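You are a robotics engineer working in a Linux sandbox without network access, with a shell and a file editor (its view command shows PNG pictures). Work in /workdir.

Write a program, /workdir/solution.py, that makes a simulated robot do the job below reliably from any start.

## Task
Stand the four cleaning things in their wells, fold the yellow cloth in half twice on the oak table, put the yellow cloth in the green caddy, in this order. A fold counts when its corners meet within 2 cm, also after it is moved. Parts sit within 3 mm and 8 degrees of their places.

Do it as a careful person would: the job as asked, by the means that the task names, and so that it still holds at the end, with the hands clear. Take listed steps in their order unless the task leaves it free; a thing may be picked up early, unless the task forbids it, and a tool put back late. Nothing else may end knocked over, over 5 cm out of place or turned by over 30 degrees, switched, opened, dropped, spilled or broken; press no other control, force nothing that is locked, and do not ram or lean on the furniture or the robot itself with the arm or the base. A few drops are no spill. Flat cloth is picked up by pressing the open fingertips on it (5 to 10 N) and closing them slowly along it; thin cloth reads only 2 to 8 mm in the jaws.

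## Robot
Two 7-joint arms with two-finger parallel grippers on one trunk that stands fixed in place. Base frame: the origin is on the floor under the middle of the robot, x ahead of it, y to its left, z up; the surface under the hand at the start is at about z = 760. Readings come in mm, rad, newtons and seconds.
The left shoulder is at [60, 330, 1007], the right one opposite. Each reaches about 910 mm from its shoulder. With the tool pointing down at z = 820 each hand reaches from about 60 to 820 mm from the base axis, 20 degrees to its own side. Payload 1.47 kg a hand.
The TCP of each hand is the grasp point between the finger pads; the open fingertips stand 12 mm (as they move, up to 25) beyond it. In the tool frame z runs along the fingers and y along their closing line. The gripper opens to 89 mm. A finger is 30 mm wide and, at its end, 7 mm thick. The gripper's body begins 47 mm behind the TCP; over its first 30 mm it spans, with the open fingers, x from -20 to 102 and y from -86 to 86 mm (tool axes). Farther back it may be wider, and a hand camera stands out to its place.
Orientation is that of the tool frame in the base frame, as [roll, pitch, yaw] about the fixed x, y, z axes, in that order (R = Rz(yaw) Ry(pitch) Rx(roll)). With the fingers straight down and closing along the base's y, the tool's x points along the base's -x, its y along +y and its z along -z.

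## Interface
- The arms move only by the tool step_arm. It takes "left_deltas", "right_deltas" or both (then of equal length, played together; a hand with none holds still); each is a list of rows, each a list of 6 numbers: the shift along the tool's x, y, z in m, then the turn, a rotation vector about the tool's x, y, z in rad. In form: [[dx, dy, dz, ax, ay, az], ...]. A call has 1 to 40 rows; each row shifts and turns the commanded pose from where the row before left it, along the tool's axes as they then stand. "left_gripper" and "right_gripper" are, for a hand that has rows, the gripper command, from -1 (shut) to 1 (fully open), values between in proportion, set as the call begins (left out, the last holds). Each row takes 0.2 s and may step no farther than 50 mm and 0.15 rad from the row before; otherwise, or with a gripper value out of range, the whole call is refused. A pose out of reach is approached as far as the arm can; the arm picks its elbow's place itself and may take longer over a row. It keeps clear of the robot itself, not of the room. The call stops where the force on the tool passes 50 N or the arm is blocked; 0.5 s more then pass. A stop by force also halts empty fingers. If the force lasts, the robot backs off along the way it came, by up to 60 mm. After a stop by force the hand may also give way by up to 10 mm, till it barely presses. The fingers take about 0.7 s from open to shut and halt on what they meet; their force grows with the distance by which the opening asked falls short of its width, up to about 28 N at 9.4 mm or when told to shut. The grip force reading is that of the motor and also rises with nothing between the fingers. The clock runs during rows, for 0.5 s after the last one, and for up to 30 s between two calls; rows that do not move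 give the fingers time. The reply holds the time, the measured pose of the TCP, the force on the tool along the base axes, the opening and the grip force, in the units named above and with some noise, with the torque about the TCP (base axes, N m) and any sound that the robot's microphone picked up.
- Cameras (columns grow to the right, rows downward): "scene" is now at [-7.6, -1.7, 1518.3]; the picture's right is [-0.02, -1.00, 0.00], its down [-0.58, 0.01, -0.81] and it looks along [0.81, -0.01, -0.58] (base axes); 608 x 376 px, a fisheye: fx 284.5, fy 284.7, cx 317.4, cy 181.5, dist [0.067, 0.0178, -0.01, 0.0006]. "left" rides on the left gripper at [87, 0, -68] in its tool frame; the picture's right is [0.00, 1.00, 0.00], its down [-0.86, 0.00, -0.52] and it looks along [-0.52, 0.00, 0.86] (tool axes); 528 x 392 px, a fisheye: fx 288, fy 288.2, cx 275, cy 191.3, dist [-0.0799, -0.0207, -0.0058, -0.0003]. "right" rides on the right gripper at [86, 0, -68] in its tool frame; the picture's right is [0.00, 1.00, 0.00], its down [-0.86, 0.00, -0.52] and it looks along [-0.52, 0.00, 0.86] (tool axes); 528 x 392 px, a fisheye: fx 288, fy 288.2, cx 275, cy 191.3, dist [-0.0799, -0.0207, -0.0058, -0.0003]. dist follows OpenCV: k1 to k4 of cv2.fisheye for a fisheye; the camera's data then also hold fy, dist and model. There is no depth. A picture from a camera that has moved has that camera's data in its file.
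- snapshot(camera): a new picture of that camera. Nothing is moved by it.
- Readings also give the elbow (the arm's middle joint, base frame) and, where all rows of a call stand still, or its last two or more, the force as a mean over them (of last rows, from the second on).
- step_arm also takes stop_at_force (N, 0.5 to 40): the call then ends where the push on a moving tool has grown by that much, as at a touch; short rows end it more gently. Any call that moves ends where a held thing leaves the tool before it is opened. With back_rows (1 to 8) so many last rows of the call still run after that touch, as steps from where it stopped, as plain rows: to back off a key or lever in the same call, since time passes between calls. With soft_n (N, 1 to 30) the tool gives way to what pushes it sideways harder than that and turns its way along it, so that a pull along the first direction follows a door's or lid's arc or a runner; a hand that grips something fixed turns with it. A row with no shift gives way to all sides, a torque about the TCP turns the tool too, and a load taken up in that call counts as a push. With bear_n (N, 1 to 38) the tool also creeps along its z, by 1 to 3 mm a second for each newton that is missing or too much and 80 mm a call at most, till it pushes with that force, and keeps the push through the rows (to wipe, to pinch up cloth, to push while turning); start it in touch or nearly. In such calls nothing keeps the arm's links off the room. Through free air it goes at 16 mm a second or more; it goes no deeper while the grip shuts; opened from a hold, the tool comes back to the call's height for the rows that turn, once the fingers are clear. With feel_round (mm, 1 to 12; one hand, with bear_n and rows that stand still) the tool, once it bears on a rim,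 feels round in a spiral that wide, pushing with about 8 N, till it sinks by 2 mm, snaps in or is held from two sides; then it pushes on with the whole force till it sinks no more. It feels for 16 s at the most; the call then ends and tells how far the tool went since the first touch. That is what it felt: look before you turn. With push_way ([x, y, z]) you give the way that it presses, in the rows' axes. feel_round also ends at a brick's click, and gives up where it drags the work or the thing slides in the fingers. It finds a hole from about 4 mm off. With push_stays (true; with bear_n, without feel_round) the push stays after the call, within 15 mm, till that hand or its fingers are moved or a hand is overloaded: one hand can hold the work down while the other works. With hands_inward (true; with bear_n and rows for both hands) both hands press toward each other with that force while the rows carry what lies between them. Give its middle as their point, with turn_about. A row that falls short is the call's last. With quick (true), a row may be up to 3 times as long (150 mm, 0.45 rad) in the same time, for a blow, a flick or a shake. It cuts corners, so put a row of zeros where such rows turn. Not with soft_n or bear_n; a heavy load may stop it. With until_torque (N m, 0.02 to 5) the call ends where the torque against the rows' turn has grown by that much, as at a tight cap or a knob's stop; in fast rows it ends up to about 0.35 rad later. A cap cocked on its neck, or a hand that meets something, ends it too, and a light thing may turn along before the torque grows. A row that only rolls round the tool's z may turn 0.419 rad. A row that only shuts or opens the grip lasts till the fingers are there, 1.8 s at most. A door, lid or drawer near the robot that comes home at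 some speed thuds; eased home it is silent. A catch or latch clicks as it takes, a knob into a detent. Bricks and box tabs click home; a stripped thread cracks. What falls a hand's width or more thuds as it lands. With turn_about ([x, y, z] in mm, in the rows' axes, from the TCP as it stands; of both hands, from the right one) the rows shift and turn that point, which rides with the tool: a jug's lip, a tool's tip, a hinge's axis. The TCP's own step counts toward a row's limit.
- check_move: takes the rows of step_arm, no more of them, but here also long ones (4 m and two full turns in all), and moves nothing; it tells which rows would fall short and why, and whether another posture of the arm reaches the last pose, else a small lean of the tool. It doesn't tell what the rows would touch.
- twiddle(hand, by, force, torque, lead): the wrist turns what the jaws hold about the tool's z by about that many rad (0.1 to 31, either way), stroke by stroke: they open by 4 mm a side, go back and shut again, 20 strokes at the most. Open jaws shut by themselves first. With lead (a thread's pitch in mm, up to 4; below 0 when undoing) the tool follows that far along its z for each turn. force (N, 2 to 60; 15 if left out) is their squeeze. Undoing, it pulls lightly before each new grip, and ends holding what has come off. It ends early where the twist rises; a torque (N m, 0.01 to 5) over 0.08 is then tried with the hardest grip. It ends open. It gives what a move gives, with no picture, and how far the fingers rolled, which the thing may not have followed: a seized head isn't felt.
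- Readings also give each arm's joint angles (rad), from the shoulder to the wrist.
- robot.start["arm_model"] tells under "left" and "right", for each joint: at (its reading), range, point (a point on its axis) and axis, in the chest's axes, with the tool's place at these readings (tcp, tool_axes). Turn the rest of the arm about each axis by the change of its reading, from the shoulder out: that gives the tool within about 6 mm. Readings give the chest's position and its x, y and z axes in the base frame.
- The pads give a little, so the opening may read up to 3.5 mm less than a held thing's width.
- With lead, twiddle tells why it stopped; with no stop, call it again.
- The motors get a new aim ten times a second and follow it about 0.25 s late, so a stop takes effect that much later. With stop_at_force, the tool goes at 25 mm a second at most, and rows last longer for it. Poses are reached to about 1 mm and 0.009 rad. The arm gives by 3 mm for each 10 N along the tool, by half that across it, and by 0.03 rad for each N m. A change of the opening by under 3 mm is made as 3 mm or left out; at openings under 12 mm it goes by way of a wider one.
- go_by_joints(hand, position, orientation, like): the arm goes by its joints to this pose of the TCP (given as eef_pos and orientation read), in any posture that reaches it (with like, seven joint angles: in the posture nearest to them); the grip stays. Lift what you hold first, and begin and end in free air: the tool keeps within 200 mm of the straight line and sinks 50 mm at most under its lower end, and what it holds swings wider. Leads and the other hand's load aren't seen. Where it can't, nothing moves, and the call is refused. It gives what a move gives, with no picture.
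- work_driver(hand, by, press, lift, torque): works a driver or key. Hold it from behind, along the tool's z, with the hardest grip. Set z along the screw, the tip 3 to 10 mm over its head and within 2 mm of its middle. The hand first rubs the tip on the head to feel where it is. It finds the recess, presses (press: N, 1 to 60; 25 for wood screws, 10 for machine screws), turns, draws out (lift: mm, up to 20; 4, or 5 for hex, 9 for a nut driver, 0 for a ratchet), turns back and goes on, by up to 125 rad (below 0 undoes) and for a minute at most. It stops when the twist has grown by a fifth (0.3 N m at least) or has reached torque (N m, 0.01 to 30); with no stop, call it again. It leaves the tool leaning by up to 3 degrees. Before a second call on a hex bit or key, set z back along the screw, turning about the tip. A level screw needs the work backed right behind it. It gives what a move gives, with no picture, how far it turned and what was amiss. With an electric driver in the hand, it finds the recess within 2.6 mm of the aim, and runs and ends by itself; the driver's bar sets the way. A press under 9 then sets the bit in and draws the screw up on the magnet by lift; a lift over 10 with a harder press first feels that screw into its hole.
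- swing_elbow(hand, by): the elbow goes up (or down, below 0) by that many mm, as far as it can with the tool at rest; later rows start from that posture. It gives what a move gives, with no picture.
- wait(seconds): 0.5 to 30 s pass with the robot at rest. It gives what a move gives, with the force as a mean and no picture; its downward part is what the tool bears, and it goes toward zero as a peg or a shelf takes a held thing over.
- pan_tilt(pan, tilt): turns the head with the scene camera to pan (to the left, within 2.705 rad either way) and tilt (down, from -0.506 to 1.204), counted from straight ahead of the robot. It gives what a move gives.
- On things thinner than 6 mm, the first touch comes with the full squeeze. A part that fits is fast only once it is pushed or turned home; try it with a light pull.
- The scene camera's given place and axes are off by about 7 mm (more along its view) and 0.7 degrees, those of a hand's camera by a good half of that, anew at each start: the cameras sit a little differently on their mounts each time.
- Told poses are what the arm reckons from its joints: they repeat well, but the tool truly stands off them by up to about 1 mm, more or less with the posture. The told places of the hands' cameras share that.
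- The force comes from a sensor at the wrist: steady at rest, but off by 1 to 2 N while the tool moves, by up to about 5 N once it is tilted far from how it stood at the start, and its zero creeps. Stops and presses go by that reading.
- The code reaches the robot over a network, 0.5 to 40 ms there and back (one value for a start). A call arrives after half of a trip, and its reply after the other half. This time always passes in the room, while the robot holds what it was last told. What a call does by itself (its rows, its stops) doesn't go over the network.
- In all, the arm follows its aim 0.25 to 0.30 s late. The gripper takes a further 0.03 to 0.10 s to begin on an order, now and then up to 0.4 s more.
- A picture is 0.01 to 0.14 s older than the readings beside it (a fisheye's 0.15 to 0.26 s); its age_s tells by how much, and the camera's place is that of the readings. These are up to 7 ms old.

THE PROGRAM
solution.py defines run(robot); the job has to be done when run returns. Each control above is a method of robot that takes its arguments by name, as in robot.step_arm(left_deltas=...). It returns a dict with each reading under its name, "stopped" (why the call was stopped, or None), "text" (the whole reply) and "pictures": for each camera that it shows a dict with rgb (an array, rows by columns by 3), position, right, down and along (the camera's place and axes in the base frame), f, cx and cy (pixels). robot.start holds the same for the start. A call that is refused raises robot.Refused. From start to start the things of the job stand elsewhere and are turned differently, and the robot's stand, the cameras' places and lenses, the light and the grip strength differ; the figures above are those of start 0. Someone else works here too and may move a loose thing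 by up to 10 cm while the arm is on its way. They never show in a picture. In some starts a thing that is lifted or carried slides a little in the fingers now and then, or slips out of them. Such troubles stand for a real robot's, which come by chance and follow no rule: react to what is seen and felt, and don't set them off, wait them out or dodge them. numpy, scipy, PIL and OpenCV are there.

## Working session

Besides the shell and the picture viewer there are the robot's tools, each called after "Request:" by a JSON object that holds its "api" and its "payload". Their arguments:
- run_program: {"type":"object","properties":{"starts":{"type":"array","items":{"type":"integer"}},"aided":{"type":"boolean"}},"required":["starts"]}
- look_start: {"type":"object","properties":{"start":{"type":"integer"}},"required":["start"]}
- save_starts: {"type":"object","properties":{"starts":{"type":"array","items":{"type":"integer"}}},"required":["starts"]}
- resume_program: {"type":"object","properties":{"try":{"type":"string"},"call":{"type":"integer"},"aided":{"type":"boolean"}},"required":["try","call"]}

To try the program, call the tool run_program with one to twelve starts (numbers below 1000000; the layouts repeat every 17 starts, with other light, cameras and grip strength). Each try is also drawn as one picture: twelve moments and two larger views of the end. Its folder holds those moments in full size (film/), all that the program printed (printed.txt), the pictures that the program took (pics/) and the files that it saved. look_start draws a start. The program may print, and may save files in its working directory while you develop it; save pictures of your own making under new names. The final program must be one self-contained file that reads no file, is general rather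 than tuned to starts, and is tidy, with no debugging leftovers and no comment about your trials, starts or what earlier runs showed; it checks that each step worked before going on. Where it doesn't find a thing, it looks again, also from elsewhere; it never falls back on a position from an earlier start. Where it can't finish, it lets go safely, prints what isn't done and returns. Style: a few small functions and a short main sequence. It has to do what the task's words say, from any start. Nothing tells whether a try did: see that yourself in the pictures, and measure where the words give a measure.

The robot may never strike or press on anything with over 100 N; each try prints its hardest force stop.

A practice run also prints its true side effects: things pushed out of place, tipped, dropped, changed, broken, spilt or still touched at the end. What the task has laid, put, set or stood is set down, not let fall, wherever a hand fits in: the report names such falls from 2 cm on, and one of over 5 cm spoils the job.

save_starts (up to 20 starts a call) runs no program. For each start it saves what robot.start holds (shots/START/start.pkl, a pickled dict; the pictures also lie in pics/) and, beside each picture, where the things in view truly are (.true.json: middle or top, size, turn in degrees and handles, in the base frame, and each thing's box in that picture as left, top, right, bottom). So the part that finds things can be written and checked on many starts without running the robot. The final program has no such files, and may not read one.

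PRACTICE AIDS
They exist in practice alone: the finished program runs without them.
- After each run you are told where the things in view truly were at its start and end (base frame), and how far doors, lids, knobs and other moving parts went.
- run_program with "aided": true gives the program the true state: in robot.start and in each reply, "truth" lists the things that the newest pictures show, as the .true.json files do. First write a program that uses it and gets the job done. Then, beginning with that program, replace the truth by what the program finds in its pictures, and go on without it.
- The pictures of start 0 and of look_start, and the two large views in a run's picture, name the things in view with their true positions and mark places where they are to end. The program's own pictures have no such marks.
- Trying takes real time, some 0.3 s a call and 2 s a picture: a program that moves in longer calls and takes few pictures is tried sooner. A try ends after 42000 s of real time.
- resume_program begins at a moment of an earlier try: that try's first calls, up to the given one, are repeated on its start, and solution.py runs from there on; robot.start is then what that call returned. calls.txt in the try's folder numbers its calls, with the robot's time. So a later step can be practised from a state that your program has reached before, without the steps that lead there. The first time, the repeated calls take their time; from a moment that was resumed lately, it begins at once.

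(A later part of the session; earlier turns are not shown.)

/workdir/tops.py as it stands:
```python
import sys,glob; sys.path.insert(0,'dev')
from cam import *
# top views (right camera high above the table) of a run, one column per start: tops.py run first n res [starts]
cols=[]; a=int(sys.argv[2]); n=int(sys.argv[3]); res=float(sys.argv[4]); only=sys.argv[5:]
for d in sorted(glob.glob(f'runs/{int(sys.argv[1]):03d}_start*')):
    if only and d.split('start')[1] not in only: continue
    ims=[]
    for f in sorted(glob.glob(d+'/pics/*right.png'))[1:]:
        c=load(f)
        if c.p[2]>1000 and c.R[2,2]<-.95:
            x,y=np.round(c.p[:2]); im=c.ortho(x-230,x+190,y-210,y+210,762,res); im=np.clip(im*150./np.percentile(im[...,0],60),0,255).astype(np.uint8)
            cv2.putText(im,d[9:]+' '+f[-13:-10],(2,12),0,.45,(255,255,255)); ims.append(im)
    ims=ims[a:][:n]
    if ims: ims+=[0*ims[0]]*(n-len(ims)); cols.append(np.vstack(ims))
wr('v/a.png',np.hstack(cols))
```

```bash
cd /workdir && cat src/p5.py; cat dev/m2.py dev/shim.py dev/m1.py
```

```text
# ---------------------------------------------------------------- handling the cloth

OVERHANG = 26  # enough to get a finger under, too little to droop
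TIP = 24.5  # the shut fingertips, beyond the TCP


def tips_at(hand, xy, height, yaw, lean=(0, 0), limit=620):
    """The pose with the shut fingertips at this height over the table."""
    return reaching(hand, at_height(xy, TABLE + height), yaw, lean, (0, 0, TIP), limit)


def tips_of(q):
    return q[:3] + TIP * tool_axes(q)[:, 2]


def setback(opening):
    """How far open fingertips stand behind shut ones."""
    return np.interp(opening, [35, 44, 67, 89], [0, .9, 4.9, 12])


def cloth_lane(bench):
    """The y of the middle of the bare lane, as near to both arms as can be, in which the cloth is worked."""
    rim = bench.caddy.point(*np.meshgrid([-126, 126], [-96, 96]))[..., 1].min()
    left = min(-60, rim - 22, *(bench.caddy.well(item)[1] - 100 for item in ITEMS))
    for y in np.arange(left - SIDE / 2, -450, -4):
        if np.sum(abs(bench.bare - y) < SIDE / 2 + 16) >= SIDE / 2 + 15:
            return y
    raise Failed('there is no room to spread the cloth')


def overlook(bench):
    """Looks down on the cloth with the right hand and returns its outline."""
    for aside in ((0, 0), (0, 0), (0, 0), (0, -200), (150, 0), (-100, 100)):
        centre = np.add(bench.cloth, aside)
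        bench.arms.move({RIGHT: viewpoint(RIGHT, centre - [62, 0], 1160, -pi)}, opening=0)
        outline = outline_in(bench.arms.look(RIGHT), centre)
        if outline is not None:
            bench.cloth = middle_of(outline)
            if norm((bench.cloth - centre) * [1, .3]) < 35:
                return outline
    raise Failed('the cloth is not to be seen')


def press_level(arms, hands, force):
    """Presses the open fingers down and tips each hand till both of its fingers bear alike."""
    def twist(hand):
        return tool_axes(arms.pose(hand))[:, 0] @ arms.read(hand, 'torque')
    free = {hand: twist(hand) for hand in hands}
    arms.stay(hands, 5, bear_n=force)
    for _ in range(3):
        uneven = {hand: twist(hand) - free[hand] for hand in hands}
        if all(abs(uneven[hand]) < .07 and arms.read(hand, 'contact_force')[2] > force / 2 for hand in hands):
            break
        arms.step({hand: [[0, 0, 0, .07 * uneven[hand], 0, 0], [0] * 6, [0] * 6] for hand in hands}, bear_n=force)


def slide(arms, start, yaw, way, opening=76):
    """Presses the right hand's open fingers on the cloth and slides it along a way of places and turns."""
    down = tips_at(RIGHT, start, 7 - setback(opening), yaw, limit=640)
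    arms.move({RIGHT: tips_at(RIGHT, start, 70, yaw)}, {RIGHT: down}, opening=opening)
    press_level(arms, [RIGHT], 6)
    q = arms.pose(RIGHT)
    arms.attempt(*({RIGHT: q + [*(xy - start), 0, turn, 0, 0]} for xy, turn in way), stride=20, bear_n=6)
    arms.lift([RIGHT], 70)


def pinch_place(hand, xy, yaw, opening):
    """The pose with both open fingertips on the table, leaning about the closing line if the arm needs it."""
    outward = heading(yaw) * np.sign(heading(yaw) @ (xy - SHOULDER[hand][:2]))
    for lean in np.arange(0, .6, .02):
        q = tips_at(hand, xy + min(8, 80 * lean) * outward, 15 * np.sin(lean) - setback(opening), yaw, lean * outward, 999)
        if stretch_of(hand, raised(q, 20)) < 640:
            break
    return q


def pinch(arms, places, opening):
    """Pinches up a ridge of cloth at each hand's place and tells whether all hands hold one."""
    hands = list(places)
    arms.move({hand: reaching(hand, q[:3] + [0, 0, 60], q[3], q[4:], limit=642) for hand, q in places.items()},
              {hand: raised(q, 7) for hand, q in places.items()}, opening=opening)
    press_level(arms, hands, 8)
    arms.stay(hands, 2, bear_n=8, opening=0)
    arms.attempt({hand: raised(arms.pose(hand), 12) for hand in hands})
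    return all(arms.read(hand, 'grip_width') > 1.5 for hand in hands)


def unpinch(arms, hands, opening, onward=0):
    """Opens the fingers while they press on the cloth, which draws its ridge flat."""
    arms.stay(hands, 4, bear_n=7)
    for part in (.5, 1):
        row = {hand: [*tool_axes(arms.pose(hand))[0] * onward / 4000, 0, 0, 0] for hand in hands}
        arms.step({hand: [row[hand]] * 2 for hand in hands}, opening=part * opening, bear_n=7)
    arms.lift(hands, 50, stride=25)


def draw_taut(arms, holding_at, span):
    """Parts the hands, which hold the cloth between them, till it pulls. Returns a span just short of that."""
    def tension():
        return (arms.read(RIGHT, 'contact_force') - arms.read(LEFT, 'contact_force'))[1] / 2
    slack = tension()
    for span in np.arange(span + 7, SIDE + 20, 7):
        arms.move(holding_at(span))
        if tension() > slack + .6:
            return span - 5.5
    raise Failed('the cloth has slipped from a hand')


def fetch_heap(bench):
    """Slides the heap till the left hand can reach its corner. Returns the corners."""
    for _ in range(4):
        outline = overlook(bench)
        corners = heap_corners(outline)
        shift = np.minimum([bench.edge + 180, bench.lane + 110] - corners[LEFT], [0, 200])
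        if norm(corners[LEFT] - [30, 0] - SHOULDER[LEFT][:2]) < 725 or norm(shift) < 45:
            break
        corner, along = side_from(outline, corners[LEFT], 1)
        start = corner + 70 * along + 52 * turned(along, pi / 2)
        slide(bench.arms, start, wrap(angle(along), -1.5 * pi), [(start + shift, 0)], 60)
    return outline, corners


def take_corner(arms, hand, outline, corner):
    """Pinches the side of the cloth next to a corner."""
    way, straight = (1, ACROSS) if hand == LEFT else (-1, -pi / 2)

    def place(inward, opening):
        yaw = straight + wrap(angle(along) - pi)
        return pinch_place(hand, corner + inward * along + 5 * turned(along, way * pi / 2), yaw, opening)
    corner, along = side_from(outline, corner, way)
    for inward, opening in ((29, 42), (44, 50), (58, 50), (36, 56)):
        q = place(inward, opening)
        arms.move({hand: reaching(hand, q[:3] + [0, 0, 110], q[3], q[4:], limit=642)}, opening=opening)
        outline = outline_in(arms.look(hand), corner)
        if outline is None or norm(outline - corner, axis=1).min() > 30:
            raise Failed('the corner is gone')
        near = outline[norm(outline - corner, axis=1) < 36]
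        corner, along = side_from(outline, outermost(near, angle(along) - way * .75 * pi), way)
        if pinch(arms, {hand: place(inward, opening)}, opening):
            return
        unpinch(arms, [hand], opening + 6)
    raise Failed('a corner cannot be pinched')


def spread(bench):
    """Takes the heap up by two corners and draws it flat onto the table over the front edge."""
    arms = bench.arms

    def holding_at(x, span, height):
        lean = .15 * (height > 20)
        return {LEFT: tips_at(LEFT, (bench.edge + x, bench.lane + span / 2), height, ACROSS, (0, -lean)),
                RIGHT: tips_at(RIGHT, (bench.edge + x, bench.lane - span / 2), height, -pi / 2, (0, lean))}
    outline, corners = fetch_heap(bench)
    arms.park(RIGHT)
    take_corner(arms, LEFT, outline, corners[LEFT])
    q = arms.pose(LEFT)
    arms.move({LEFT: tips_at(LEFT, tips_of(q)[:2], 25, q[3], -.5 * heading(q[3]))})
    take_corner(arms, RIGHT, outline, corners[RIGHT])
    arms.lift(BOTH, 90, stride=30)
    arms.move(holding_at(60, 245, 285), stride=30)
    span = draw_taut(arms, lambda span: holding_at(60, span, 285), 245)
    far = 230 if bench.lane > -300 else 218
    arms.move(*(holding_at(x, span, height) for x, height in ((-50, 285), (-50, 90), (60, 35), (far - 8, 22))), stride=35)
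    arms.move(holding_at(far, span, 7), stride=12)
    unpinch(arms, BOTH, 52, 15)
    bench.cloth = (bench.edge + far - 105, bench.lane)
    arms.park(LEFT)


def fold_once(bench):
    """Lifts the flat cloth by the middles of its sides, so that it hangs double, and lays it down."""
    arms = bench.arms

    def holding_at(x, span, height):
        return {hand: tips_at(hand, (bench.edge + x, bench.lane + side * span / 2), height, ACROSS)
                for hand, side in zip(BOTH, (1, -1))}
    outline = overlook(bench)
    corners = outermost(outline, .75 * pi), outermost(outline, -.75 * pi)
    leftward = unit(corners[0] - corners[1])
    onward, places = turned(leftward, -pi / 2), {}
    for hand, corner, side in zip(BOTH, corners, (1, -1)):
        middle = outermost(outline[abs((outline - corner) @ onward - SIDE / 2 + 1) < 1], angle(side * leftward))
        places[hand] = pinch_place(hand, middle - 9 * side * leftward, ACROSS + angle(onward), 72)
    if not pinch(arms, places, 72):
        raise Failed('the middle cannot be pinched')
    arms.move(holding_at(170, 252, 160), stride=25)
    span = draw_taut(arms, lambda span: holding_at(170, span, 160), 252)
    arms.move(holding_at(195, span, 128), stride=15)
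    arms.move(*(holding_at(x, span, height) for x, height in ((145, 105), (90, 55), (45, 8))), stride=20)
    arms.stay(BOTH, opening=25)
    arms.lift(BOTH, 70, stride=25)
    bench.cloth = (bench.edge + 100, bench.lane)
    arms.park(LEFT)


def bring_to_edge(bench):
    """Gives the folded cloth a quarter turn and slides it till its near end overhangs the table.

    Returns its near left corner.
    """
    box = box_of(overlook(bench))
    length, turn = box.size[1] - 8, pi / 2 - box.yaw
    clear = np.array([bench.edge + length / 2 - 3, min(box.middle[1], bench.lane + SIDE / 2 - .56 * length - 5)])
    bench.cloth = np.array([bench.edge + length / 2 - OVERHANG, bench.lane + 65])
    slide(bench.arms, box.middle, box.yaw - pi,
          [((box.middle + 2 * clear) / 3, .2 * turn), (clear, .45 * turn), (clear, turn), (bench.cloth, turn)])
    for attempt in range(6):
        outline = overlook(bench)
        box, corner = box_of(outline), outermost(outline, .75 * pi)
        excess = bench.edge - OVERHANG - outline[abs(outline[:, 1] - corner[1] + 28) < 20, 0].min()
        if abs(excess) < 4 + attempt and abs(box.yaw) < .05 + .02 * attempt:
            return corner
        slide(bench.arms, box.middle, box.yaw - pi / 2, [(box.middle + [excess + np.clip(excess, -2, 2), 0], -1.1 * box.yaw)])
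    raise Failed('the cloth cannot be brought to the edge')


def pitched(tips, pitch, swing):
    """The left hand with its closing line in the x-z plane, pitched down from level and swung aside."""
    level = tool_axes(pose((0, 0, 0), ACROSS + swing, pi / 2 * heading(swing)))
    axes = Rotation.from_rotvec([0, pitch, 0]).as_matrix() @ level
    return {LEFT: pose_of(np.add(tips, [0, 0, TABLE]) - TIP * axes[:, 2], axes, ACROSS)}


def scoop(bench, y):
    """Grips the overhanging end of the cloth by its faces. Returns the fingertips' x and the hand's swing."""
    arms, swing = bench.arms, np.clip((y + 140) / 400, -.35, 0)
    x = bench.edge + 4.5 + 15 * swing
    arms.park(RIGHT)
    arms.move({LEFT: reaching(LEFT, (bench.edge - 20, y + 60, 960), ACROSS)}, opening=50)
    arms.move(*(pitched((x - back, y, height), pitch, swing)
                for back, height, pitch in ((50, 120, .45), (50, -2.5, .35), (0, -2.5, .35))), stride=30)
    arms.move(pitched((x, y, 21.5), .35, swing), stride=12)
    arms.stay([LEFT], opening=0)
    return x, swing


def fold_again(bench):
    """Carries the near end of the folded strip over onto its far end."""
    arms = bench.arms
    corner = bring_to_edge(bench)
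    y = corner[1] - 52
    x, swing = scoop(bench, y)
    depth = x - corner[0] + 2

    def stretch(back):
        return stretch_of(LEFT, pitched((corner[0] + SIDE - back - 30 - depth, y, 20), 1.5, swing)[LEFT])
    back = next((back for back in range(0, 70, 5) if stretch(back) < 625), 70)
    way = [(-back / 2, 35, .55), (-back - 15, 55, .7)] if back else []
    way += [(-back - 20 * (back > 0), 85, 1), (10 - back, 120, 1.3), (60 - back, 125, 1.5)]
    arms.move(*(pitched((x + on, y, height), pitch, swing) for on, height, pitch in way), stride=20)
    far = outermost(outline_in(arms.look(LEFT), (x + 120, y)), .25 * pi)
    goal = far - [depth + 7, 53]
    arms.move(*(pitched((goal[0] - short, goal[1], height), 1.5, swing)
                for short, height in ((55, 100), (15, 55), (0, 20))), stride=15)
    arms.stay([LEFT], opening=36)
    arms.move(pitched((goal[0] + 8, goal[1], 65), 1.4, swing), stride=12)
    bench.cloth = far - SIDE / 4
    arms.park(LEFT)


def look_at_caddy(bench):
    bench.arms.move({LEFT: viewpoint(LEFT, bench.caddy.point(20), 1120, ACROSS)}, opening=0)
    view = bench.arms.look(LEFT)
    bench.follow_caddy(view)
    return view


def put_in_caddy(bench):
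    """Takes the folded cloth by its open side and lays it into the caddy's tray."""
    arms = bench.arms
    look_at_caddy(bench)
    arms.park(LEFT)
    corner = bring_to_edge(bench)
    y = corner[1] - 55
    x, swing = scoop(bench, y)
    arms.move(*(pitched((x + on, y, height), pitch, swing)
                for on, height, pitch in ((5, 60, .7), (35, 130, 1.2), (55, 200, 1.4))), stride=25)

    def laying(on, height, lean=0):
        tray = bench.caddy.point(29)
        way = max((heading(bench.caddy.yaw + k * pi / 2) for k in (-1, 0, 1)), key=(SHOULDER[LEFT][:2] - tray).dot)
        yaw = ACROSS + angle(-way)
        yaw += pi * (heading(yaw) @ heading(bench.caddy.yaw) > .5)
        return {LEFT: tips_at(LEFT, tray + on * way + 17 * heading(yaw), TRAY - TABLE + height, yaw, -lean * way, 640)}
    arms.move({LEFT: tips_at(LEFT, (x + 55, y + 40), 270, ACROSS)}, laying(-40, 270), stride=30)
    bench.follow_caddy(arms.look(LEFT))
    arms.move(laying(-80, 270), laying(-85, 150), stride=25)
    arms.move(laying(-35, 112, .1), laying(20, 55, .3), laying(50, 10, .45), stride=18)
    arms.stay([LEFT], opening=22)
    arms.move(laying(62, 28, .5), laying(66, 90, .4), laying(50, 150, .3), stride=15)
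_CLOTH=('overlook','fetch_heap','take_corner','pinch','spread','fold_once','bring_to_edge','scoop','fold_again','put_in_caddy','draw_taut','slide')
_watch('fit_mount','fetch_heap','pinch','spread','fold_once','bring_to_edge','scoop','fold_again','put_in_caddy','draw_taut','slide','side_from','box_of','cloth_lane')
_r0=_r
def _r(x):
    if isinstance(x,np.ndarray) and x.size>12: return '.'
    return _r0(x)
_tr=_truth
def _truth(n,a):
    t=_tr(n,a) if n in _CLOTH and n!='put_in_caddy' else _tr('overlook',a) if n=='put_in_caddy' else []
    return t+(['w',_S['s']['left_grip_width'],_S['s']['right_grip_width']] if n in('pinch','scoop','draw_taut') else [])
_p=pinch
def pinch(arms,places,w):
    r=_p(arms,places,w)
    if len(places)==2:
        o=np.array(_T['yellow cloth']['own_corners'])[:,:2]
        for h,i,j in((LEFT,0,3),(RIGHT,1,2)):
            q=arms.pose(h); e=heading(q[3]+pi/2)*-1; e*=np.sign(e[0]); log('   legs',h,(o[i]-tips_of(q)[:2])@e,(o[j]-tips_of(q)[:2])@e,'lean',q[4:]); arms.look(h)
    return r
def _body(robot):
    arms=Arms(robot); bench=Bench(arms); bench.lane=cloth_lane(bench); log('edge',bench.edge)
    arms.park(LEFT); arms.park(RIGHT); log(arms.state['left_joint angles'],arms.state['right_joint angles']); spread(bench); fold_once(bench); fold_again(bench); put_in_caddy(bench); look_at_caddy(bench); log('FINAL',*_tr('overlook',[]),_tr('caddy',[]))
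def run(robot): _main(robot,_body)


# ======== development shim
import time, traceback, json, pickle, warnings
warnings.simplefilter('ignore')
_LOG = open('log.txt', 'w'); _T = {}; _S = {'calls': 0, 'pics': [], 't0': time.time(), 'stack': []}
def _r(x):
    if isinstance(x, (np.ndarray, float, np.floating)): return np.round(x, 2 if np.max(np.abs(x), initial=0) < 10 else 1).tolist()
    if isinstance(x, Item): return x.name
    if isinstance(x, (tuple, list)): return [_r(y) for y in x]
    if isinstance(x, dict): return {_r(k): _r(v) for k, v in x.items()}
    return x if isinstance(x, (str, int, bool, type(None))) else '.'
def log(*a): print(*[_r(x) for x in a], file=_LOG, flush=True)
class _Spy:
    def __init__(s, r): s.r = r; s.start = r.start; s.Refused = r.Refused; s.note(r.start)
    def note(s, rep):
        for x in rep.get('truth') or []: _T[x['name'] + ('T' if 'top' in x else '')] = x
        if 'left_eef_pos' in rep: _S['s'] = rep
    def __getattr__(s, n):
        def f(**k):
            rep = getattr(s.r, n)(**k); s.note(rep); _S['calls'] += 1
            if n == 'snapshot':
                _S['pics'].append(dict(call=_S['calls'], cam=k['camera'], where=[f.name for f in traceback.extract_stack()[:-1] if 'solution' in f.filename and f.name not in ('g', 'run', 'look')],
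                    state={a: b for a, b in _S['s'].items() if a.startswith(('left_', 'right_'))}, truth={a: b for a, b in _T.items() if a in _KEEP}))
                json.dump(_S['pics'], open('pics.json', 'w'))
            elif rep.get('stopped') or 'feel_round' in k:
                log('   ! call', _S['calls'], [a for a in k if not a.endswith(('deltas', 'gripper'))], (rep.get("stopped") or "")[:110].replace("the force on the tool changed by as much as was asked; the commanded pose now li","touch"), *_hands([h for h in BOTH if h + '_deltas' in k]), rep['text'][:260] if 'feel_round' in k else '')
            return rep
        return f
_KEEP = [i.name for i in ITEMS] + ['green caddy', 'yellow cloth']
def _hands(hs=BOTH):
    s = _S['s']; return [f"{h[0]}{np.round(s[h+'_eef_pos'],1).tolist()} F{s[h+'_contact_force']} w{s[h+'_grip_width']}" for h in hs]
def _truth(name, a):
    it = [x for x in a if isinstance(x, Item)]
    if it and it[0].name in _T:
        t = _T[it[0].name]; return ['T', t['centre'], t.get('tilt')]
    if 'caddy' in name and 'green caddy' in _T: return ['T', _T['green caddy']['centre'][:2], round(np.radians(_T['green caddy']['yaw']) % (2 * pi), 3)]
    c = _T.get('yellow cloth')
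    if c and name in _CLOTH:
        o = np.array(c['own_corners']); return ['T', o.astype(int).tolist(), 'gaps', [round(float(norm(o[i] - o[j]))) for i, j in ((0, 3), (1, 2), (0, 1), (2, 3))], 'max', round(float(norm(o[:, None] - o, axis=2).max())), c['lies_open']]
    return []
_CLOTH = ()
def _watch(*names):
    for name in names:
        def make(f, name):
            def g(*a, **k):
                try: r = f(*a, **k)
                except Exception as e:
                    log('XX', name, repr(e)[:160], 'line', [t.lineno for t in traceback.extract_tb(e.__traceback__) if t.name != 'g'], *_hands(), *_truth(name, a), 'c', _S['calls']); raise
                log(name, *[x for x in a if isinstance(x, (Item, str))], '->', r, *_truth(name, a), 'c', _S['calls'], 't', _S['s']['t']); return r
            return g
        if name in globals(): globals()[name] = make(globals()[name], name)
def _main(robot, body):
    try: body(_Spy(robot))
    except Exception: log('EXC', [l.strip() for l in traceback.format_exc().splitlines() if 'line' in l or l[0] != ' '][-4:])
    log('END t', _S['s']['t'], 'wall', round(time.time() - _S['t0']))
_mv=Arms.move
def _move(self,*g,**o):
    try: return _mv(self,*g,**o)
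    except Failed as e:
        if 'reach' in str(e):
            log('   SHORT',g[-1],{h:self.pose(h) for h in g[-1]},[self.state[h+'_joint angles'] for h in g[-1]],self.state['text'][:200])
            st=self.step; self.step=lambda rows,**k:log('   CHECK',self.robot.check_move(**{h+'_deltas':rows[h].tolist() for h in rows})['text'][:900])
            self.attempt(g[-1]); self.step=st
        raise
Arms.move=_move
_watch('fit_mount','find_item','fit_caddy','pick_item','insert_item')
_fi=fit_item
def fit_item(v,i,f,h=120,half=8):
    r=_fi(v,i,f,h,half)
    if h==25 and f[2]<850: log('   held',(r-f)[:2],'true',np.array(_T[i.name]['centre'])-f-[0,0,i.profile[-1][0]/2],_T[i.name]['tilt'])
    return r
def _body(robot):
    arms=Arms(robot); bench=Bench(arms)
    arms.move({RIGHT:pose((420,-420,1050),-1.4*pi)})
    for item in sorted(ITEMS,key=lambda i:norm(bench.caddy.well(i)-SHOULDER[LEFT][:2])):
        insert_item(bench,item,*pick_item(bench,item))
    arms.move({LEFT:viewpoint(LEFT,bench.caddy.point(20),1080,-pi)},opening=0); v=arms.look(LEFT); bench.follow_caddy(v)
    for item in ITEMS: find_item([v],item,bench.caddy.well(item),20,TRAY); log('  well',bench.caddy.well(item))
def run(robot): _main(robot,_body)
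```

```bash
cd /workdir
cat lg.py dev/tops.py dev/raw.py dev/off.py; ls runs | tail -12; python lg.py 32 '.' 35 43 | cut -c1-330
```

```text
import sys,re,glob
for f in sorted(glob.glob(f'runs/{int(sys.argv[1]):03d}_start*/log.txt')):
    if len(sys.argv)>3 and f.split('start')[1].split('/')[0] not in sys.argv[3:]: continue
    print('==',f.split('/')[1])
    for l in open(f):
        l=re.sub(r' wall \d+| -> None|\.0\b','',l.rstrip()).replace(', ',',').replace("'",'')
        if len(sys.argv)>2 and not re.search(sys.argv[2],l): continue
        print(l[:210])
exec(open('/workdir/dev/off.py').read())
# tops.py run regex cols starts... : table-plane views of the cloth in pictures whose call stack matches
ims=[]
for d in sorted(glob.glob(f'runs/{int(sys.argv[1]):03d}_start*')):
    if sys.argv[4:] and d.split('start')[1] not in sys.argv[4:]: continue
    for p in pics(d)[8:]:
        if not re.search(sys.argv[2],' '.join(p['where'])): continue
        c=p['truth']['yellow cloth']; v=p['view']; m=np.array(c['centre'][:2]); xy=grid(m,185)
        im=v.sample(v.rgb,at_height(xy,762)); im=np.uint8(np.clip(im*150/max(30,np.percentile(im[...,0],60)),0,255))[::-1,::-1].copy()
        for i,o in enumerate(c['own_corners']): cv2.circle(im,tuple((185-(np.array(o[:2])-m))[::-1].astype(int)),3,[(255,0,0),(255,0,255),(0,255,255),(0,0,255)][i],1)
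        cv2.putText(im,f"{d.split('start')[1]} c{p['call']} {p['where'][-2] if p['where'][-1]=='overlook' else p['where'][-1]}",(3,14),0,.5,(255,255,255)); ims.append(im)
sheet(ims,int(sys.argv[3]))
exec(open('/workdir/dev/off.py').read())
# raw.py run regex cols scale starts...
ims=[]; z=float(sys.argv[4])
for d in sorted(glob.glob(f'runs/{int(sys.argv[1]):03d}_start*')):
    if sys.argv[5:] and d.split('start')[1] not in sys.argv[5:]: continue
    for p in pics(d)[8:]:
        if not re.search(sys.argv[2],' '.join(p['where'])+' '+p['cam']): continue
        im=p['rgb']*(150/max(30,np.percentile(p['rgb'][...,0],70))); im=cv2.resize(np.uint8(np.clip(im,0,255)),None,fx=z,fy=z,interpolation=cv2.INTER_AREA)
        cv2.putText(im,f"{d.split('start')[1]} c{p['call']} {p['cam'][0]}",(3,14),0,.5,(255,255,255)); ims.append(im)
sheet(ims,int(sys.argv[3]))
import sys,glob,json,re,os; sys.path.insert(0,'/workdir')
exec(''.join(open(f).read() for f in sorted(glob.glob('/workdir/src/p?.py'))))
R=lambda x:None if x is None else np.round(x,1).tolist()
def pics(folder,mounts=None):
    P=json.load(open(folder+'/pics.json')); F=[f for f in sorted(glob.glob(folder+'/pics/*.png')) if not os.path.basename(f).startswith('000')]
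    M=mounts or [np.array(json.loads(m)) for m in re.findall(r'fit_mount -> (\[.*?\])',open(folder+'/log.txt').read())]
    for p,f in zip(P,F[len(F)-len(P):]):
        d=json.load(open(f[:-4]+'.json')); d['rgb']=cv2.imread(f)[...,::-1].copy(); p['raw']=View(d,p['state'][p['cam']+'_grip_width']); p['file']=f; p['rgb']=d['rgb']
        p['view']=p['raw'].corrected(M[BOTH.index(p['cam'])]) if M else p['raw']
    return P
def crop(p,centre,r=110,z=2,pts=(),gain=1.6,text=''):
    im=cv2.resize(np.uint8(np.clip(p['rgb']*gain,0,255)),None,fx=z,fy=z,interpolation=cv2.INTER_CUBIC)
    for Q in pts:
        for q in p['view'].pixels(Q): cv2.circle(im,tuple((q*z+(z-1)/2+.5).astype(int)),0,(0,255,255),-1)
    u=np.clip(p['view'].pixels(np.array(centre,float)),0,[527,391]); u=(u*z).astype(int); im=cv2.copyMakeBorder(im,r*z,r*z,r*z,r*z,0)[u[1]:u[1]+2*r*z,u[0]:u[0]+2*r*z].copy()
    cv2.putText(im,text,(3,14),0,.5,(255,255,0)); return im
def sheet(ims,cols,out='v/a.png'):
    ims=ims+[0*ims[0]]*(-len(ims)%cols); cv2.imwrite(out,np.vstack([np.hstack(ims[i:i+cols]) for i in range(0,len(ims),cols)])[...,::-1])
def nearest_item(p):
    q=np.array(p['state']['left_eef_pos']); return min(ITEMS,key=lambda i:norm(np.array(p['truth'][i.name]['centre'])[:2]-q[:2]))
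030_start46
031_start46
032_start35
032_start37
032_start39
032_start40
032_start41
032_start42
032_start43
032_start45
032_start46
032_start48
== 032_start35
fit_mount -> [-3.42,1.15,-5.73,1.65,2.04,2.34] c 22 t 29.3
fit_mount -> [2.69,-2.15,-1.95,1.22,1.17,2.01] c 22 t 29.3
cloth_lane -> -223 c 22 t 29.3
edge 432.5
[-0.16,-0.08,0.59,2.02,0.04,1.18,-1.16] [0.32,0.28,-0.88,1.7,0.23,1.26,-0.61]
side_from -> [[720.1,-112.6],[-0.97,-0.26]] c 32 t 59.8
slide T [[518,-124,767],[492,-196,761],[551,-333,761],[628,-101,761]] gaps [113,149,77,244] max 244 0.32 c 36 t 67.2
fetch_heap -> [.,{left: [626.2,-105],right: [551.2,-330]}] T [[518,-124,767],[492,-196,761],[551,-333,761],[628,-101,761]] gaps [113,149,77,244] max 244 0.32 c 42 t 71.9
side_from -> [[626,-104.3],[-0.99,-0.16]] c 44 t 75.2
side_from -> [[627,-102.9],[-0.99,-0.14]] c 47 t 78.3
pinch -> True T [[519,-124,767],[492,-196,761],[551,-333,761],[613,-104,761]] gaps [96,149,77,237] max 237 0.32 w 2.4 0 c 53 t 86.4
side_from -> [[549.6,-330.8],[-0.42,0.91]] c 54 t 88
side_from -> [[548.8,-332.1],[-0.42,0.91]] c 57 t 91
pinch -> True T [[520,-126,768],[491,-195,761],[543,-316,761],[604,-114,769]] gaps [85,132,75,211] max 211 0.31 w 2.4 2.9 c 61 t 100.5
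draw_taut -> 281.5 T [[506,-86,793],[481,-334,800],[500,-367,1032],[498,-76,1030]] gaps [237,235,249,291] max 369 0.09 w 2.4 2.9 c 69 t 109.6
spread T [[412,-71,753],[412,-361,755],[644,-361,761],[701,-80,761]] gaps [289,232,290,287] max 403 0.93 c 77 t 123
pinch -> True T [[442,-73,761],[446,-364,763],[641,-370,761],[678,-80,761]] gaps [236,195,291,292] max 367 0.78 w 4 3.5 c 86 t 142.5
   legs left -117.8 118.2 lean [-0.01,-0]
   legs right -115.8 79.2 lean [-0.01,0]
draw_taut -> 274.5 T [[599,-76,800],[594,-360,803],[597,-374,816],[602,-82,802]] gaps [7,19,284,292] max 298 0.08 w 4 3.5 c 95 t 149.8
fold_once T [[594,-78,761],[581,-369,761],[579,-378,761],[598,-83,763]] gaps [7,9,291,296] max 300 0.47 c 101 t 159.3
box_of -> [[524.8,-226.8],-0.04,[136.2,301.7]] c 104 t 163.4
slide T [[406,-96,755],[699,-104,761],[707,-104,762],[411,-93,761]] gaps [8,8,293,296] max 301 0.47 c 108 t 172.7
box_of -> [[555.7,-163.6],-0.02,[300.8,139.1]] c 111 t 176.9
bring_to_edge -> [412.4,-92] T [[406,-96,755],[699,-104,761],[707,-104,762],[411,-93,761]] gaps [8,8,293,296] max 301 0.47 c 111 t 176.9
scoop -> [436.9,-0.01] T [[409,-102,774],[699,-104,761],[707,-104,762],[413,-96,776]] gaps [7,8,290,294] max 298 0.45 w 2.9 0 c 117 t 190.2
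fold_again T [[603,-101,767],[597,-93,761],[604,-91,763],[603,-96,764]] gaps [6,8,12,5] max 12 0.24 c 125 t 203.8
box_of -> [[530.5,-160],-0.01,[150.9,140.7]] c 133 t 214.3
slide T [[412,-87,767],[420,-95,738],[418,-87,738],[407,-89,758]] gaps [10,8,31,23] max 31 0.23 c 138 t 224.6
box_of -> [[472.6,-163.6],-0.05,[144.4,151.7]] c 141 t 228.8
   ! call 147 [] stopped in row 2 (right hand): the held thing left the tool; the commanded pose is now the measured one r[477.5,-164.9,847.1] F[-0.1,0,0.4] w75.5
slide T [[411,-88,765],[423,-96,735],[421,-88,736],[407,-89,755]] gaps [11,8,33,24] max 33 0.23 c 148 t 238.5
box_of -> [[473,-164.9],-0.05,[145.6,152.5]] c 151 t 242.8
bring_to_edge -> [408.6,-87.8] T [[411,-88,765],[422,-96,735],[421,-88,736],[407,-89,755]] gaps [11,8,33,24] max 33 0.23 c 151 t 242.8
scoop -> [436.9,-0.01] T [[422,-89,792],[424,-95,753],[428,-98,762],[415,-89,789]] gaps [8,10,40,31] max 40 0.22 w 4 0 c 157 t 254.8
put_in_caddy T [[477,115,765],[663,89,791],[477,121,780],[475,120,768]] gaps [6,189,190,12] max 192 0.25 c 165 t 276.3
FINAL T [[477,115,765],[663,89,791],[477,121,780],[475,120,768]] gaps [6,189,190,12] max 192 0.25 [T,[561,137],1.29]
END t 282.6
== 032_start43
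fit_mount -> [1.23,0.61,1.03,2.5,-2.08,-1.1] c 22 t 31.2
fit_mount -> [-0.91,4.18,2.56,-0,0.09,2.24] c 22 t 31.2
cloth_lane -> -225.2 c 22 t 31.2
edge 434.5
[-0.18,-0.08,0.61,2.02,0.05,1.19,-1.16] [0.31,0.28,-0.87,1.7,0.22,1.26,-0.6]
side_from -> [[693.5,-147.3],[-0.83,-0.55]] c 32 t 58.7
slide T [[522,-127,761],[517,-217,761],[598,-334,761],[621,-112,761]] gaps [100,142,90,223] max 223 0.29 c 39 t 68.7
fetch_heap -> [.,{left: [624.3,-113.3],right: [597.3,-332.3]}] T [[522,-127,761],[517,-217,761],[598,-334,761],[621,-112,761]] gaps [100,142,90,223] max 223 0.29 c 45 t 73.7
side_from -> [[626.5,-119.8],[-0.95,-0.32]] c 47 t 76.9
side_from -> [[626.6,-123.5],[-0.97,-0.23]] c 50 t 80.8
pinch -> True T [[524,-127,761],[517,-216,761],[597,-335,761],[602,-113,761]] gaps [79,143,89,222] max 222 0.3 w 2.1 0 c 56 t 94.8
side_from -> [[596.4,-332.8],[-0.49,0.87]] c 57 t 96.5
side_from -> [[594.3,-333.4],[-0.46,0.89]] c 60 t 99.5
pinch -> True T [[523,-127,761],[516,-216,761],[588,-318,761],[598,-121,764]] gaps [75,125,89,197] max 202 0.3 w 2.1 2.5 c 64 t 109.8
draw_taut -> 267.5 T [[501,-60,826],[482,-307,804],[499,-361,1030],[499,-73,1028]] gaps [202,233,249,288] max 364 0.11 w 2.1 2.5 c 70 t 116.7
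spread T [[445,-39,761],[416,-328,762],[649,-354,761],[645,-79,762]] gaps [204,234,290,275] max 375 0.85 c 78 t 130
pinch -> True T [[472,-40,761],[443,-332,762],[645,-358,761],[618,-83,761]] gaps [152,204,293,276] max 362 0.71 w 4 4 c 86 t 149.1
   legs left -118.4 31.1 lean [-0.01,0]
   legs right -116.9 86.7 lean [-0.01,-0]
draw_taut -> 281.5 T [[601,-77,799],[597,-367,802],[602,-374,806],[603,-81,807]] gaps [9,9,290,293] max 297 0.07 w 4 4 c 96 t 157.4
fold_once T [[595,-76,761],[591,-369,761],[595,-375,762],[596,-80,762]] gaps [4,7,293,295] max 299 0.46 c 102 t 166.7
box_of -> [[532,-224.7],0,[141,305]] c 105 t 170.9
slide T [[409,-100,759],[703,-107,761],[709,-102,762],[412,-99,762]] gaps [4,8,294,297] max 300 0.47 c 109 t 180.2
box_of -> [[560.3,-164.9],-0,[305.1,141.8]] c 112 t 184.5
bring_to_edge -> [410,-97.2] T [[409,-100,759],[703,-107,761],[709,-102,762],[412,-99,762]] gaps [4,8,294,297] max 300 0.47 c 112 t 184.5
scoop -> [438.7,-0.02] T [[411,-107,773],[703,-107,761],[709,-102,762],[416,-105,774]] gaps [5,8,292,293] max 298 0.46 w 2.9 0 c 118 t 196.1
fold_again T [[605,-106,766],[606,-104,761],[611,-100,762],[606,-105,764]] gaps [2,6,5,7] max 9 0.24 c 126 t 209.8
box_of -> [[536.7,-165.2],0,[152,144]] c 134 t 219.2
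   ! call 138 [] stopped in row 2 (right hand): the held thing left the tool; the commanded pose is now the measured one r[477.3,-160.6,846.2] F[-0.3,-0.6,-1] w76
slide T [[421,-93,765],[421,-92,758],[417,-87,758],[421,-92,764]] gaps [1,6,7,9] max 10 0.25 c 139 t 228.7
box_of -> [[482.2,-162.8],-0.02,[148.5,153]] c 142 t 232.9
bring_to_edge -> [418.5,-85.2] T [[421,-93,765],[421,-92,758],[417,-87,758],[421,-92,764]] gaps [1,6,7,9] max 10 0.25 c 142 t 232.9
scoop -> [439,-0] T [[431,-94,794],[423,-96,772],[418,-92,772],[429,-91,786]] gaps [9,6,23,18] max 26 0.24 w 4.4 0 c 148 t 245
put_in_caddy T [[540,139,770],[507,137,765],[529,147,765],[541,141,768]] gaps [3,24,33,14] max 34 0.26 c 156 t 261.8
FINAL T [[540,139,770],[507,137,765],[529,147,765],[541,141,768]] gaps [3,24,33,14] max 34 0.26 [T,[588,89],4.47]
END t 264.5
```

```bash
cd /workdir && python dev/raw.py 32 'look_at_caddy|put_in_caddy (left|right)' 3 1 43 39; ls runs/032_start43 runs/032_start43/film; python lg.py 32 'scoop|put_in|fold_again' 37 39 40 42 | cut -c1-200
```

```text
runs/032_start43:
calls.txt
film
film.png
log.txt
pics
pics.json
printed.txt
solution.py

runs/032_start43/film:
00_0s.png
01_24s.png
02_46s.png
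03_64s.png
04_83s.png
05_108s.png
06_121s.png
07_147s.png
08_173s.png
09_205s.png
10_232s.png
11_264s.png
== 032_start37
scoop -> [390,0] T [[362,-84,774],[654,-79,761],[664,-92,761],[372,-79,773]] gaps [11,16,292,293] max 302 0.45 w 2.9 0 c 119 t 193.9
fold_again T [[608,-79,767],[612,-74,761],[624,-85,761],[605,-77,764]] gaps [5,16,9,21] max 21 0.25 c 127 t 207.2
scoop -> [390,0] T [[374,-79,789],[368,-76,784],[377,-64,780],[373,-83,788]] gaps [4,16,8,21] max 21 0.24 w 4.4 0 c 148 t 245.4
put_in_caddy T [[494,180,772],[481,186,765],[494,196,765],[491,177,769]] gaps [5,16,16,20] max 20 0.25 c 156 t 261.9
== 032_start39
scoop -> [389,0] T [[362,-83,781],[651,-85,761],[657,-82,762],[378,-80,786]] gaps [17,7,290,280] max 296 0.47 w 2.9 0 c 106 t 176.4
fold_again T [[604,-82,774],[606,-83,761],[613,-80,763],[598,-80,764]] gaps [12,8,13,15] max 15 0.24 c 114 t 190
scoop -> [389,0] T [[375,-75,791],[369,-79,772],[366,-73,771],[371,-83,780]] gaps [14,7,20,14] max 22 0.23 w 4.4 0 c 135 t 227.1
put_in_caddy T [[424,296,777],[418,299,765],[416,305,767],[422,290,768]] gaps [11,7,14,16] max 16 0.23 c 143 t 244.9
== 032_start40
scoop -> [388.7,-0.02] T [[358,-108,772],[649,-107,761],[657,-101,761],[362,-102,772]] gaps [7,10,291,295] max 299 0.47 w 2.8 0 c 106 t 181.2
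fold_again T [[609,-105,768],[604,-103,761],[612,-96,762],[609,-103,764]] gaps [4,11,9,8] max 11 0.24 c 114 t 194.6
scoop -> [388.9,-0.01] T [[379,-93,797],[370,-98,774],[364,-92,772],[375,-90,787]] gaps [11,9,25,19] max 29 0.24 w 4.4 0 c 142 t 244
put_in_caddy T [[475,129,772],[463,129,765],[458,136,766],[471,131,769]] gaps [5,9,14,14] max 19 0.25 c 150 t 260.4
== 032_start42
scoop -> [488,0] T [[461,-88,775],[750,-90,761],[757,-86,762],[465,-81,776]] gaps [8,8,289,292] max 296 0.47 w 2.9 0 c 119 t 201.6
fold_again T [[633,-85,768],[632,-81,761],[638,-76,762],[634,-81,765]] gaps [5,8,8,7] max 12 0.25 c 127 t 215
scoop -> [488,0] T [[483,-75,793],[472,-78,774],[468,-72,775],[477,-73,786]] gaps [9,7,22,14] max 24 0.24 w 4.3 0 c 148 t 251.6
put_in_caddy T [[600,149,771],[591,151,765],[585,154,766],[599,152,769]] gaps [4,7,11,14] max 17 0.25 c 156 t 268.6
```

View /workdir/v/a.png

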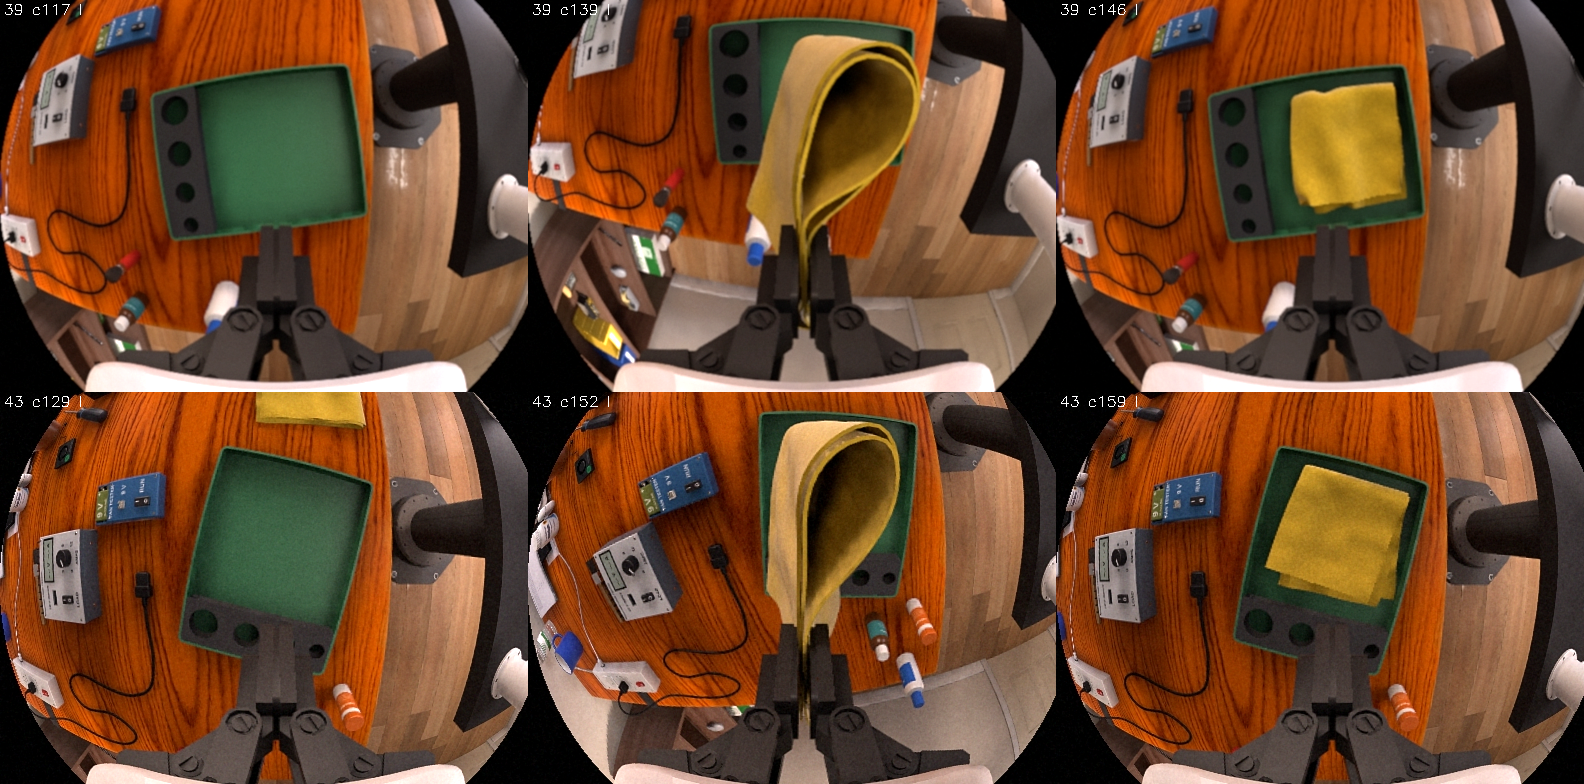

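```bash
cd /workdir && python lg.py 32 'lane|edge |pinch|legs|spread|XX|!|taut|fold_once|fetch' 41 45 46 48 | cut -c1-200 | grep -v bring_to | head -60; python dev/tops.py 32 'take_corner|fold_once overlook' 5 41 45 46 48
```

```text
== 032_start41
cloth_lane -> -249.5 c 21 t 22
edge 433.5
fetch_heap -> [.,{left: [626.5,-141.5],right: [531.5,-312.5]}] T [[534,-106,761],[477,-176,761],[532,-316,761],[630,-143,761]] gaps [103,150,90,199] max 210 0.27 c 41 t 62.3
pinch -> True T [[534,-106,761],[477,-176,761],[532,-316,761],[615,-139,761]] gaps [87,150,90,195] max 210 0.26 w 2.4 0 c 51 t 80
pinch -> True T [[536,-109,761],[477,-176,761],[523,-306,761],[604,-144,769]] gaps [77,138,89,181] max 197 0.24 w 2.4 10.4 c 61 t 92.8
   ! call 63 [] stopped in row 10 (right hand): the held thing left the tool; the commanded pose is now the measured one l[497.2,-123.8,1065.2] F[-0.2,0,-0.1] w2.4 r[494.5,-373.5,1064.1] F[-0.4,-0.5,-
XX draw_taut Failed(the cloth has slipped from a hand) line [733] l[493.4,-91.7,1069.8] F[0,0.2,-0.1] w2.4 r[493,-407.4,1068.4] F[-0.5,-0.5,-0.4] w0 T [[542,-92,799],[473,-195,761],[508,-98,810],[503,
XX spread Failed(the cloth has slipped from a hand) line [788,733] l[493.4,-91.7,1069.8] F[0,0.2,-0.1] w2.4 r[493,-407.4,1068.4] F[-0.5,-0.5,-0.4] w0 T [[542,-92,799],[473,-195,761],[508,-98,810],[503
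EXC [File "solution.py",line 788,in spread,File "solution.py",line 964,in g,File "solution.py",line 733,in draw_taut,<run_path>.Failed: the cloth has slipped from a hand]
== 032_start45
cloth_lane -> -206 c 21 t 24
edge 433.5
fetch_heap -> [.,{left: [674.5,-96],right: [593.5,-280]}] T [[600,-95,771],[562,-157,761],[595,-280,761],[678,-93,761]] gaps [79,127,73,205] max 205 0.25 c 28 t 48.3
pinch -> True T [[600,-97,767],[562,-157,761],[595,-281,761],[661,-95,761]] gaps [61,128,71,197] max 197 0.24 w 2.3 0 c 37 t 66.2
pinch -> True T [[601,-99,767],[562,-157,761],[591,-264,761],[651,-105,762]] gaps [51,111,70,170] max 170 0.24 w 2.3 2.3 c 45 t 78.4
draw_taut -> 274.5 T [[496,-58,790],[476,-312,801],[500,-346,1031],[497,-51,1025]] gaps [235,234,255,295] max 376 0.07 w 2.3 2.3 c 52 t 86.9
spread T [[411,-50,754],[413,-340,757],[651,-345,761],[674,-75,761]] gaps [264,238,290,271] max 380 0.87 c 60 t 100
pinch -> True T [[455,-44,761],[442,-336,763],[642,-347,761],[655,-72,764]] gaps [202,200,292,275] max 356 0.71 w 4 2.9 c 70 t 119.9
   legs left -100.6 99.3 lean [-0.01,-0]
   legs right -114.8 85.1 lean [-0.01,0]
draw_taut -> 267.5 T [[605,-49,816],[596,-339,803],[604,-349,807],[628,-68,811]] gaps [30,13,290,282] max 300 0.11 w 4 2.9 c 78 t 126.5
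fold_once T [[573,-47,762],[591,-337,761],[591,-352,761],[591,-63,773]] gaps [26,15,291,289] max 306 0.5 c 84 t 135.3
== 032_start46
cloth_lane -> -329.5 c 22 t 29.8
edge 432.5
fetch_heap -> [.,{left: [618.9,-217.3],right: [531.9,-408.3]}] T [[508,-216,761],[481,-287,761],[533,-411,763],[623,-216,761]] gaps [115,134,76,215] max 215 0.29 c 43 t 70.2
pinch -> True T [[508,-216,761],[481,-287,761],[532,-411,763],[604,-222,761]] gaps [96,134,76,202] max 202 0.27 w 2.4 0 c 53 t 84.3
pinch -> True T [[509,-218,761],[481,-287,761],[528,-394,761],[597,-229,766]] gaps [89,117,74,179] max 179 0.27 w 2.4 2.4 c 61 t 98.1
draw_taut -> 281.5 T [[490,-181,789],[477,-440,798],[497,-472,1029],[501,-176,1029]] gaps [240,234,259,296] max 377 0.07 w 2.4 2.4 c 69 t 107.5
spread T [[412,-171,738],[414,-459,736],[634,-468,761],[695,-185,761]] gaps [284,222,288,289] max 393 0.89 c 77 t 120.9
pinch -> True T [[437,-170,762],[435,-462,762],[627,-472,762],[668,-183,761]] gaps [231,192,292,292] max 363 0.77 w 2.7 3.1 c 85 t 138.6
   legs left -129.9 100.7 lean [-0.01,-0.05]
   legs right -140.5 51.2 lean [-0.01,-0]
draw_taut -> 274.5 T [[605,-174,787],[589,-454,775],[586,-476,836],[610,-189,818]] gaps [35,65,281,289] max 307 0.08 w 2.7 3.1 c 94 t 147.4
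fold_once T [[606,-174,761],[563,-413,761],[564,-483,761],[579,-190,764]] gaps [32,70,243,293] max 312 0.54 c 100 t 156.5
   ! call 116 [] stopped in row 2 (right hand): the held thing left the tool; the commanded pose is now the measured one r[562.5,-269.9,843.2] F[0,-0.1,0.3] w76.2
== 032_start48
cloth_lane -> -305.8 c 21 t 21.6
edge 384.5
fetch_heap -> [.,{left: [570.5,-186.7],right: [420.5,-346.7]}] T [[486,-160,767],[423,-209,761],[421,-351,761],[572,-187,762]] gaps [90,142,80,223] max 223 0.29 c 39 t 58.1
pinch -> True T [[486,-161,765],[423,-209,761],[421,-351,761],[555,-185,761]] gaps [73,142,79,213] max 213 0.28 w 2.9 0 c 49 t 75.5
pinch -> True T [[487,-162,762],[423,-209,761],[421,-331,761],[544,-191,770]] gaps [64,122,79,187] max 187 0.28 w 2.9 2.3 c 57 t 86
draw_taut -> 281.5 T [[454,-167,792],[427,-422,801],[451,-451,1030],[452,-159,1030]] gaps [238,232,257,292] max 371 0.07 w 2.9 2.3 c 65 t 95.2
spread T [[369,-152,734],[364,-441,736],[582,-448,761],[632,-170,761]] gaps [265,220,289,282] max 382 0.86 c 73 t 108.2
pinch -> True T [[380,-153,761],[376,-443,762],[578,-452,761],[612,-161,763]] gaps [232,202,290,293] max 368 0.78 w 2.9 4.1 c 81 t 125.8
   legs left -143.5 88.6 lean [-0.01,0]
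   legs right -144 58 lean [-0.01,-0]
draw_taut -> 274.5 T [[565,-159,772],[543,-443,772],[547,-455,836],[561,-161,834]] gaps [62,65,285,294] max 303 0.08 w 2.9 4.1 c 90 t 133.1
fold_once T [[558,-157,761],[525,-447,761],[516,-457,762],[517,-162,765]] gaps [41,13,292,295] max 303 0.5 c 96 t 142.3
```

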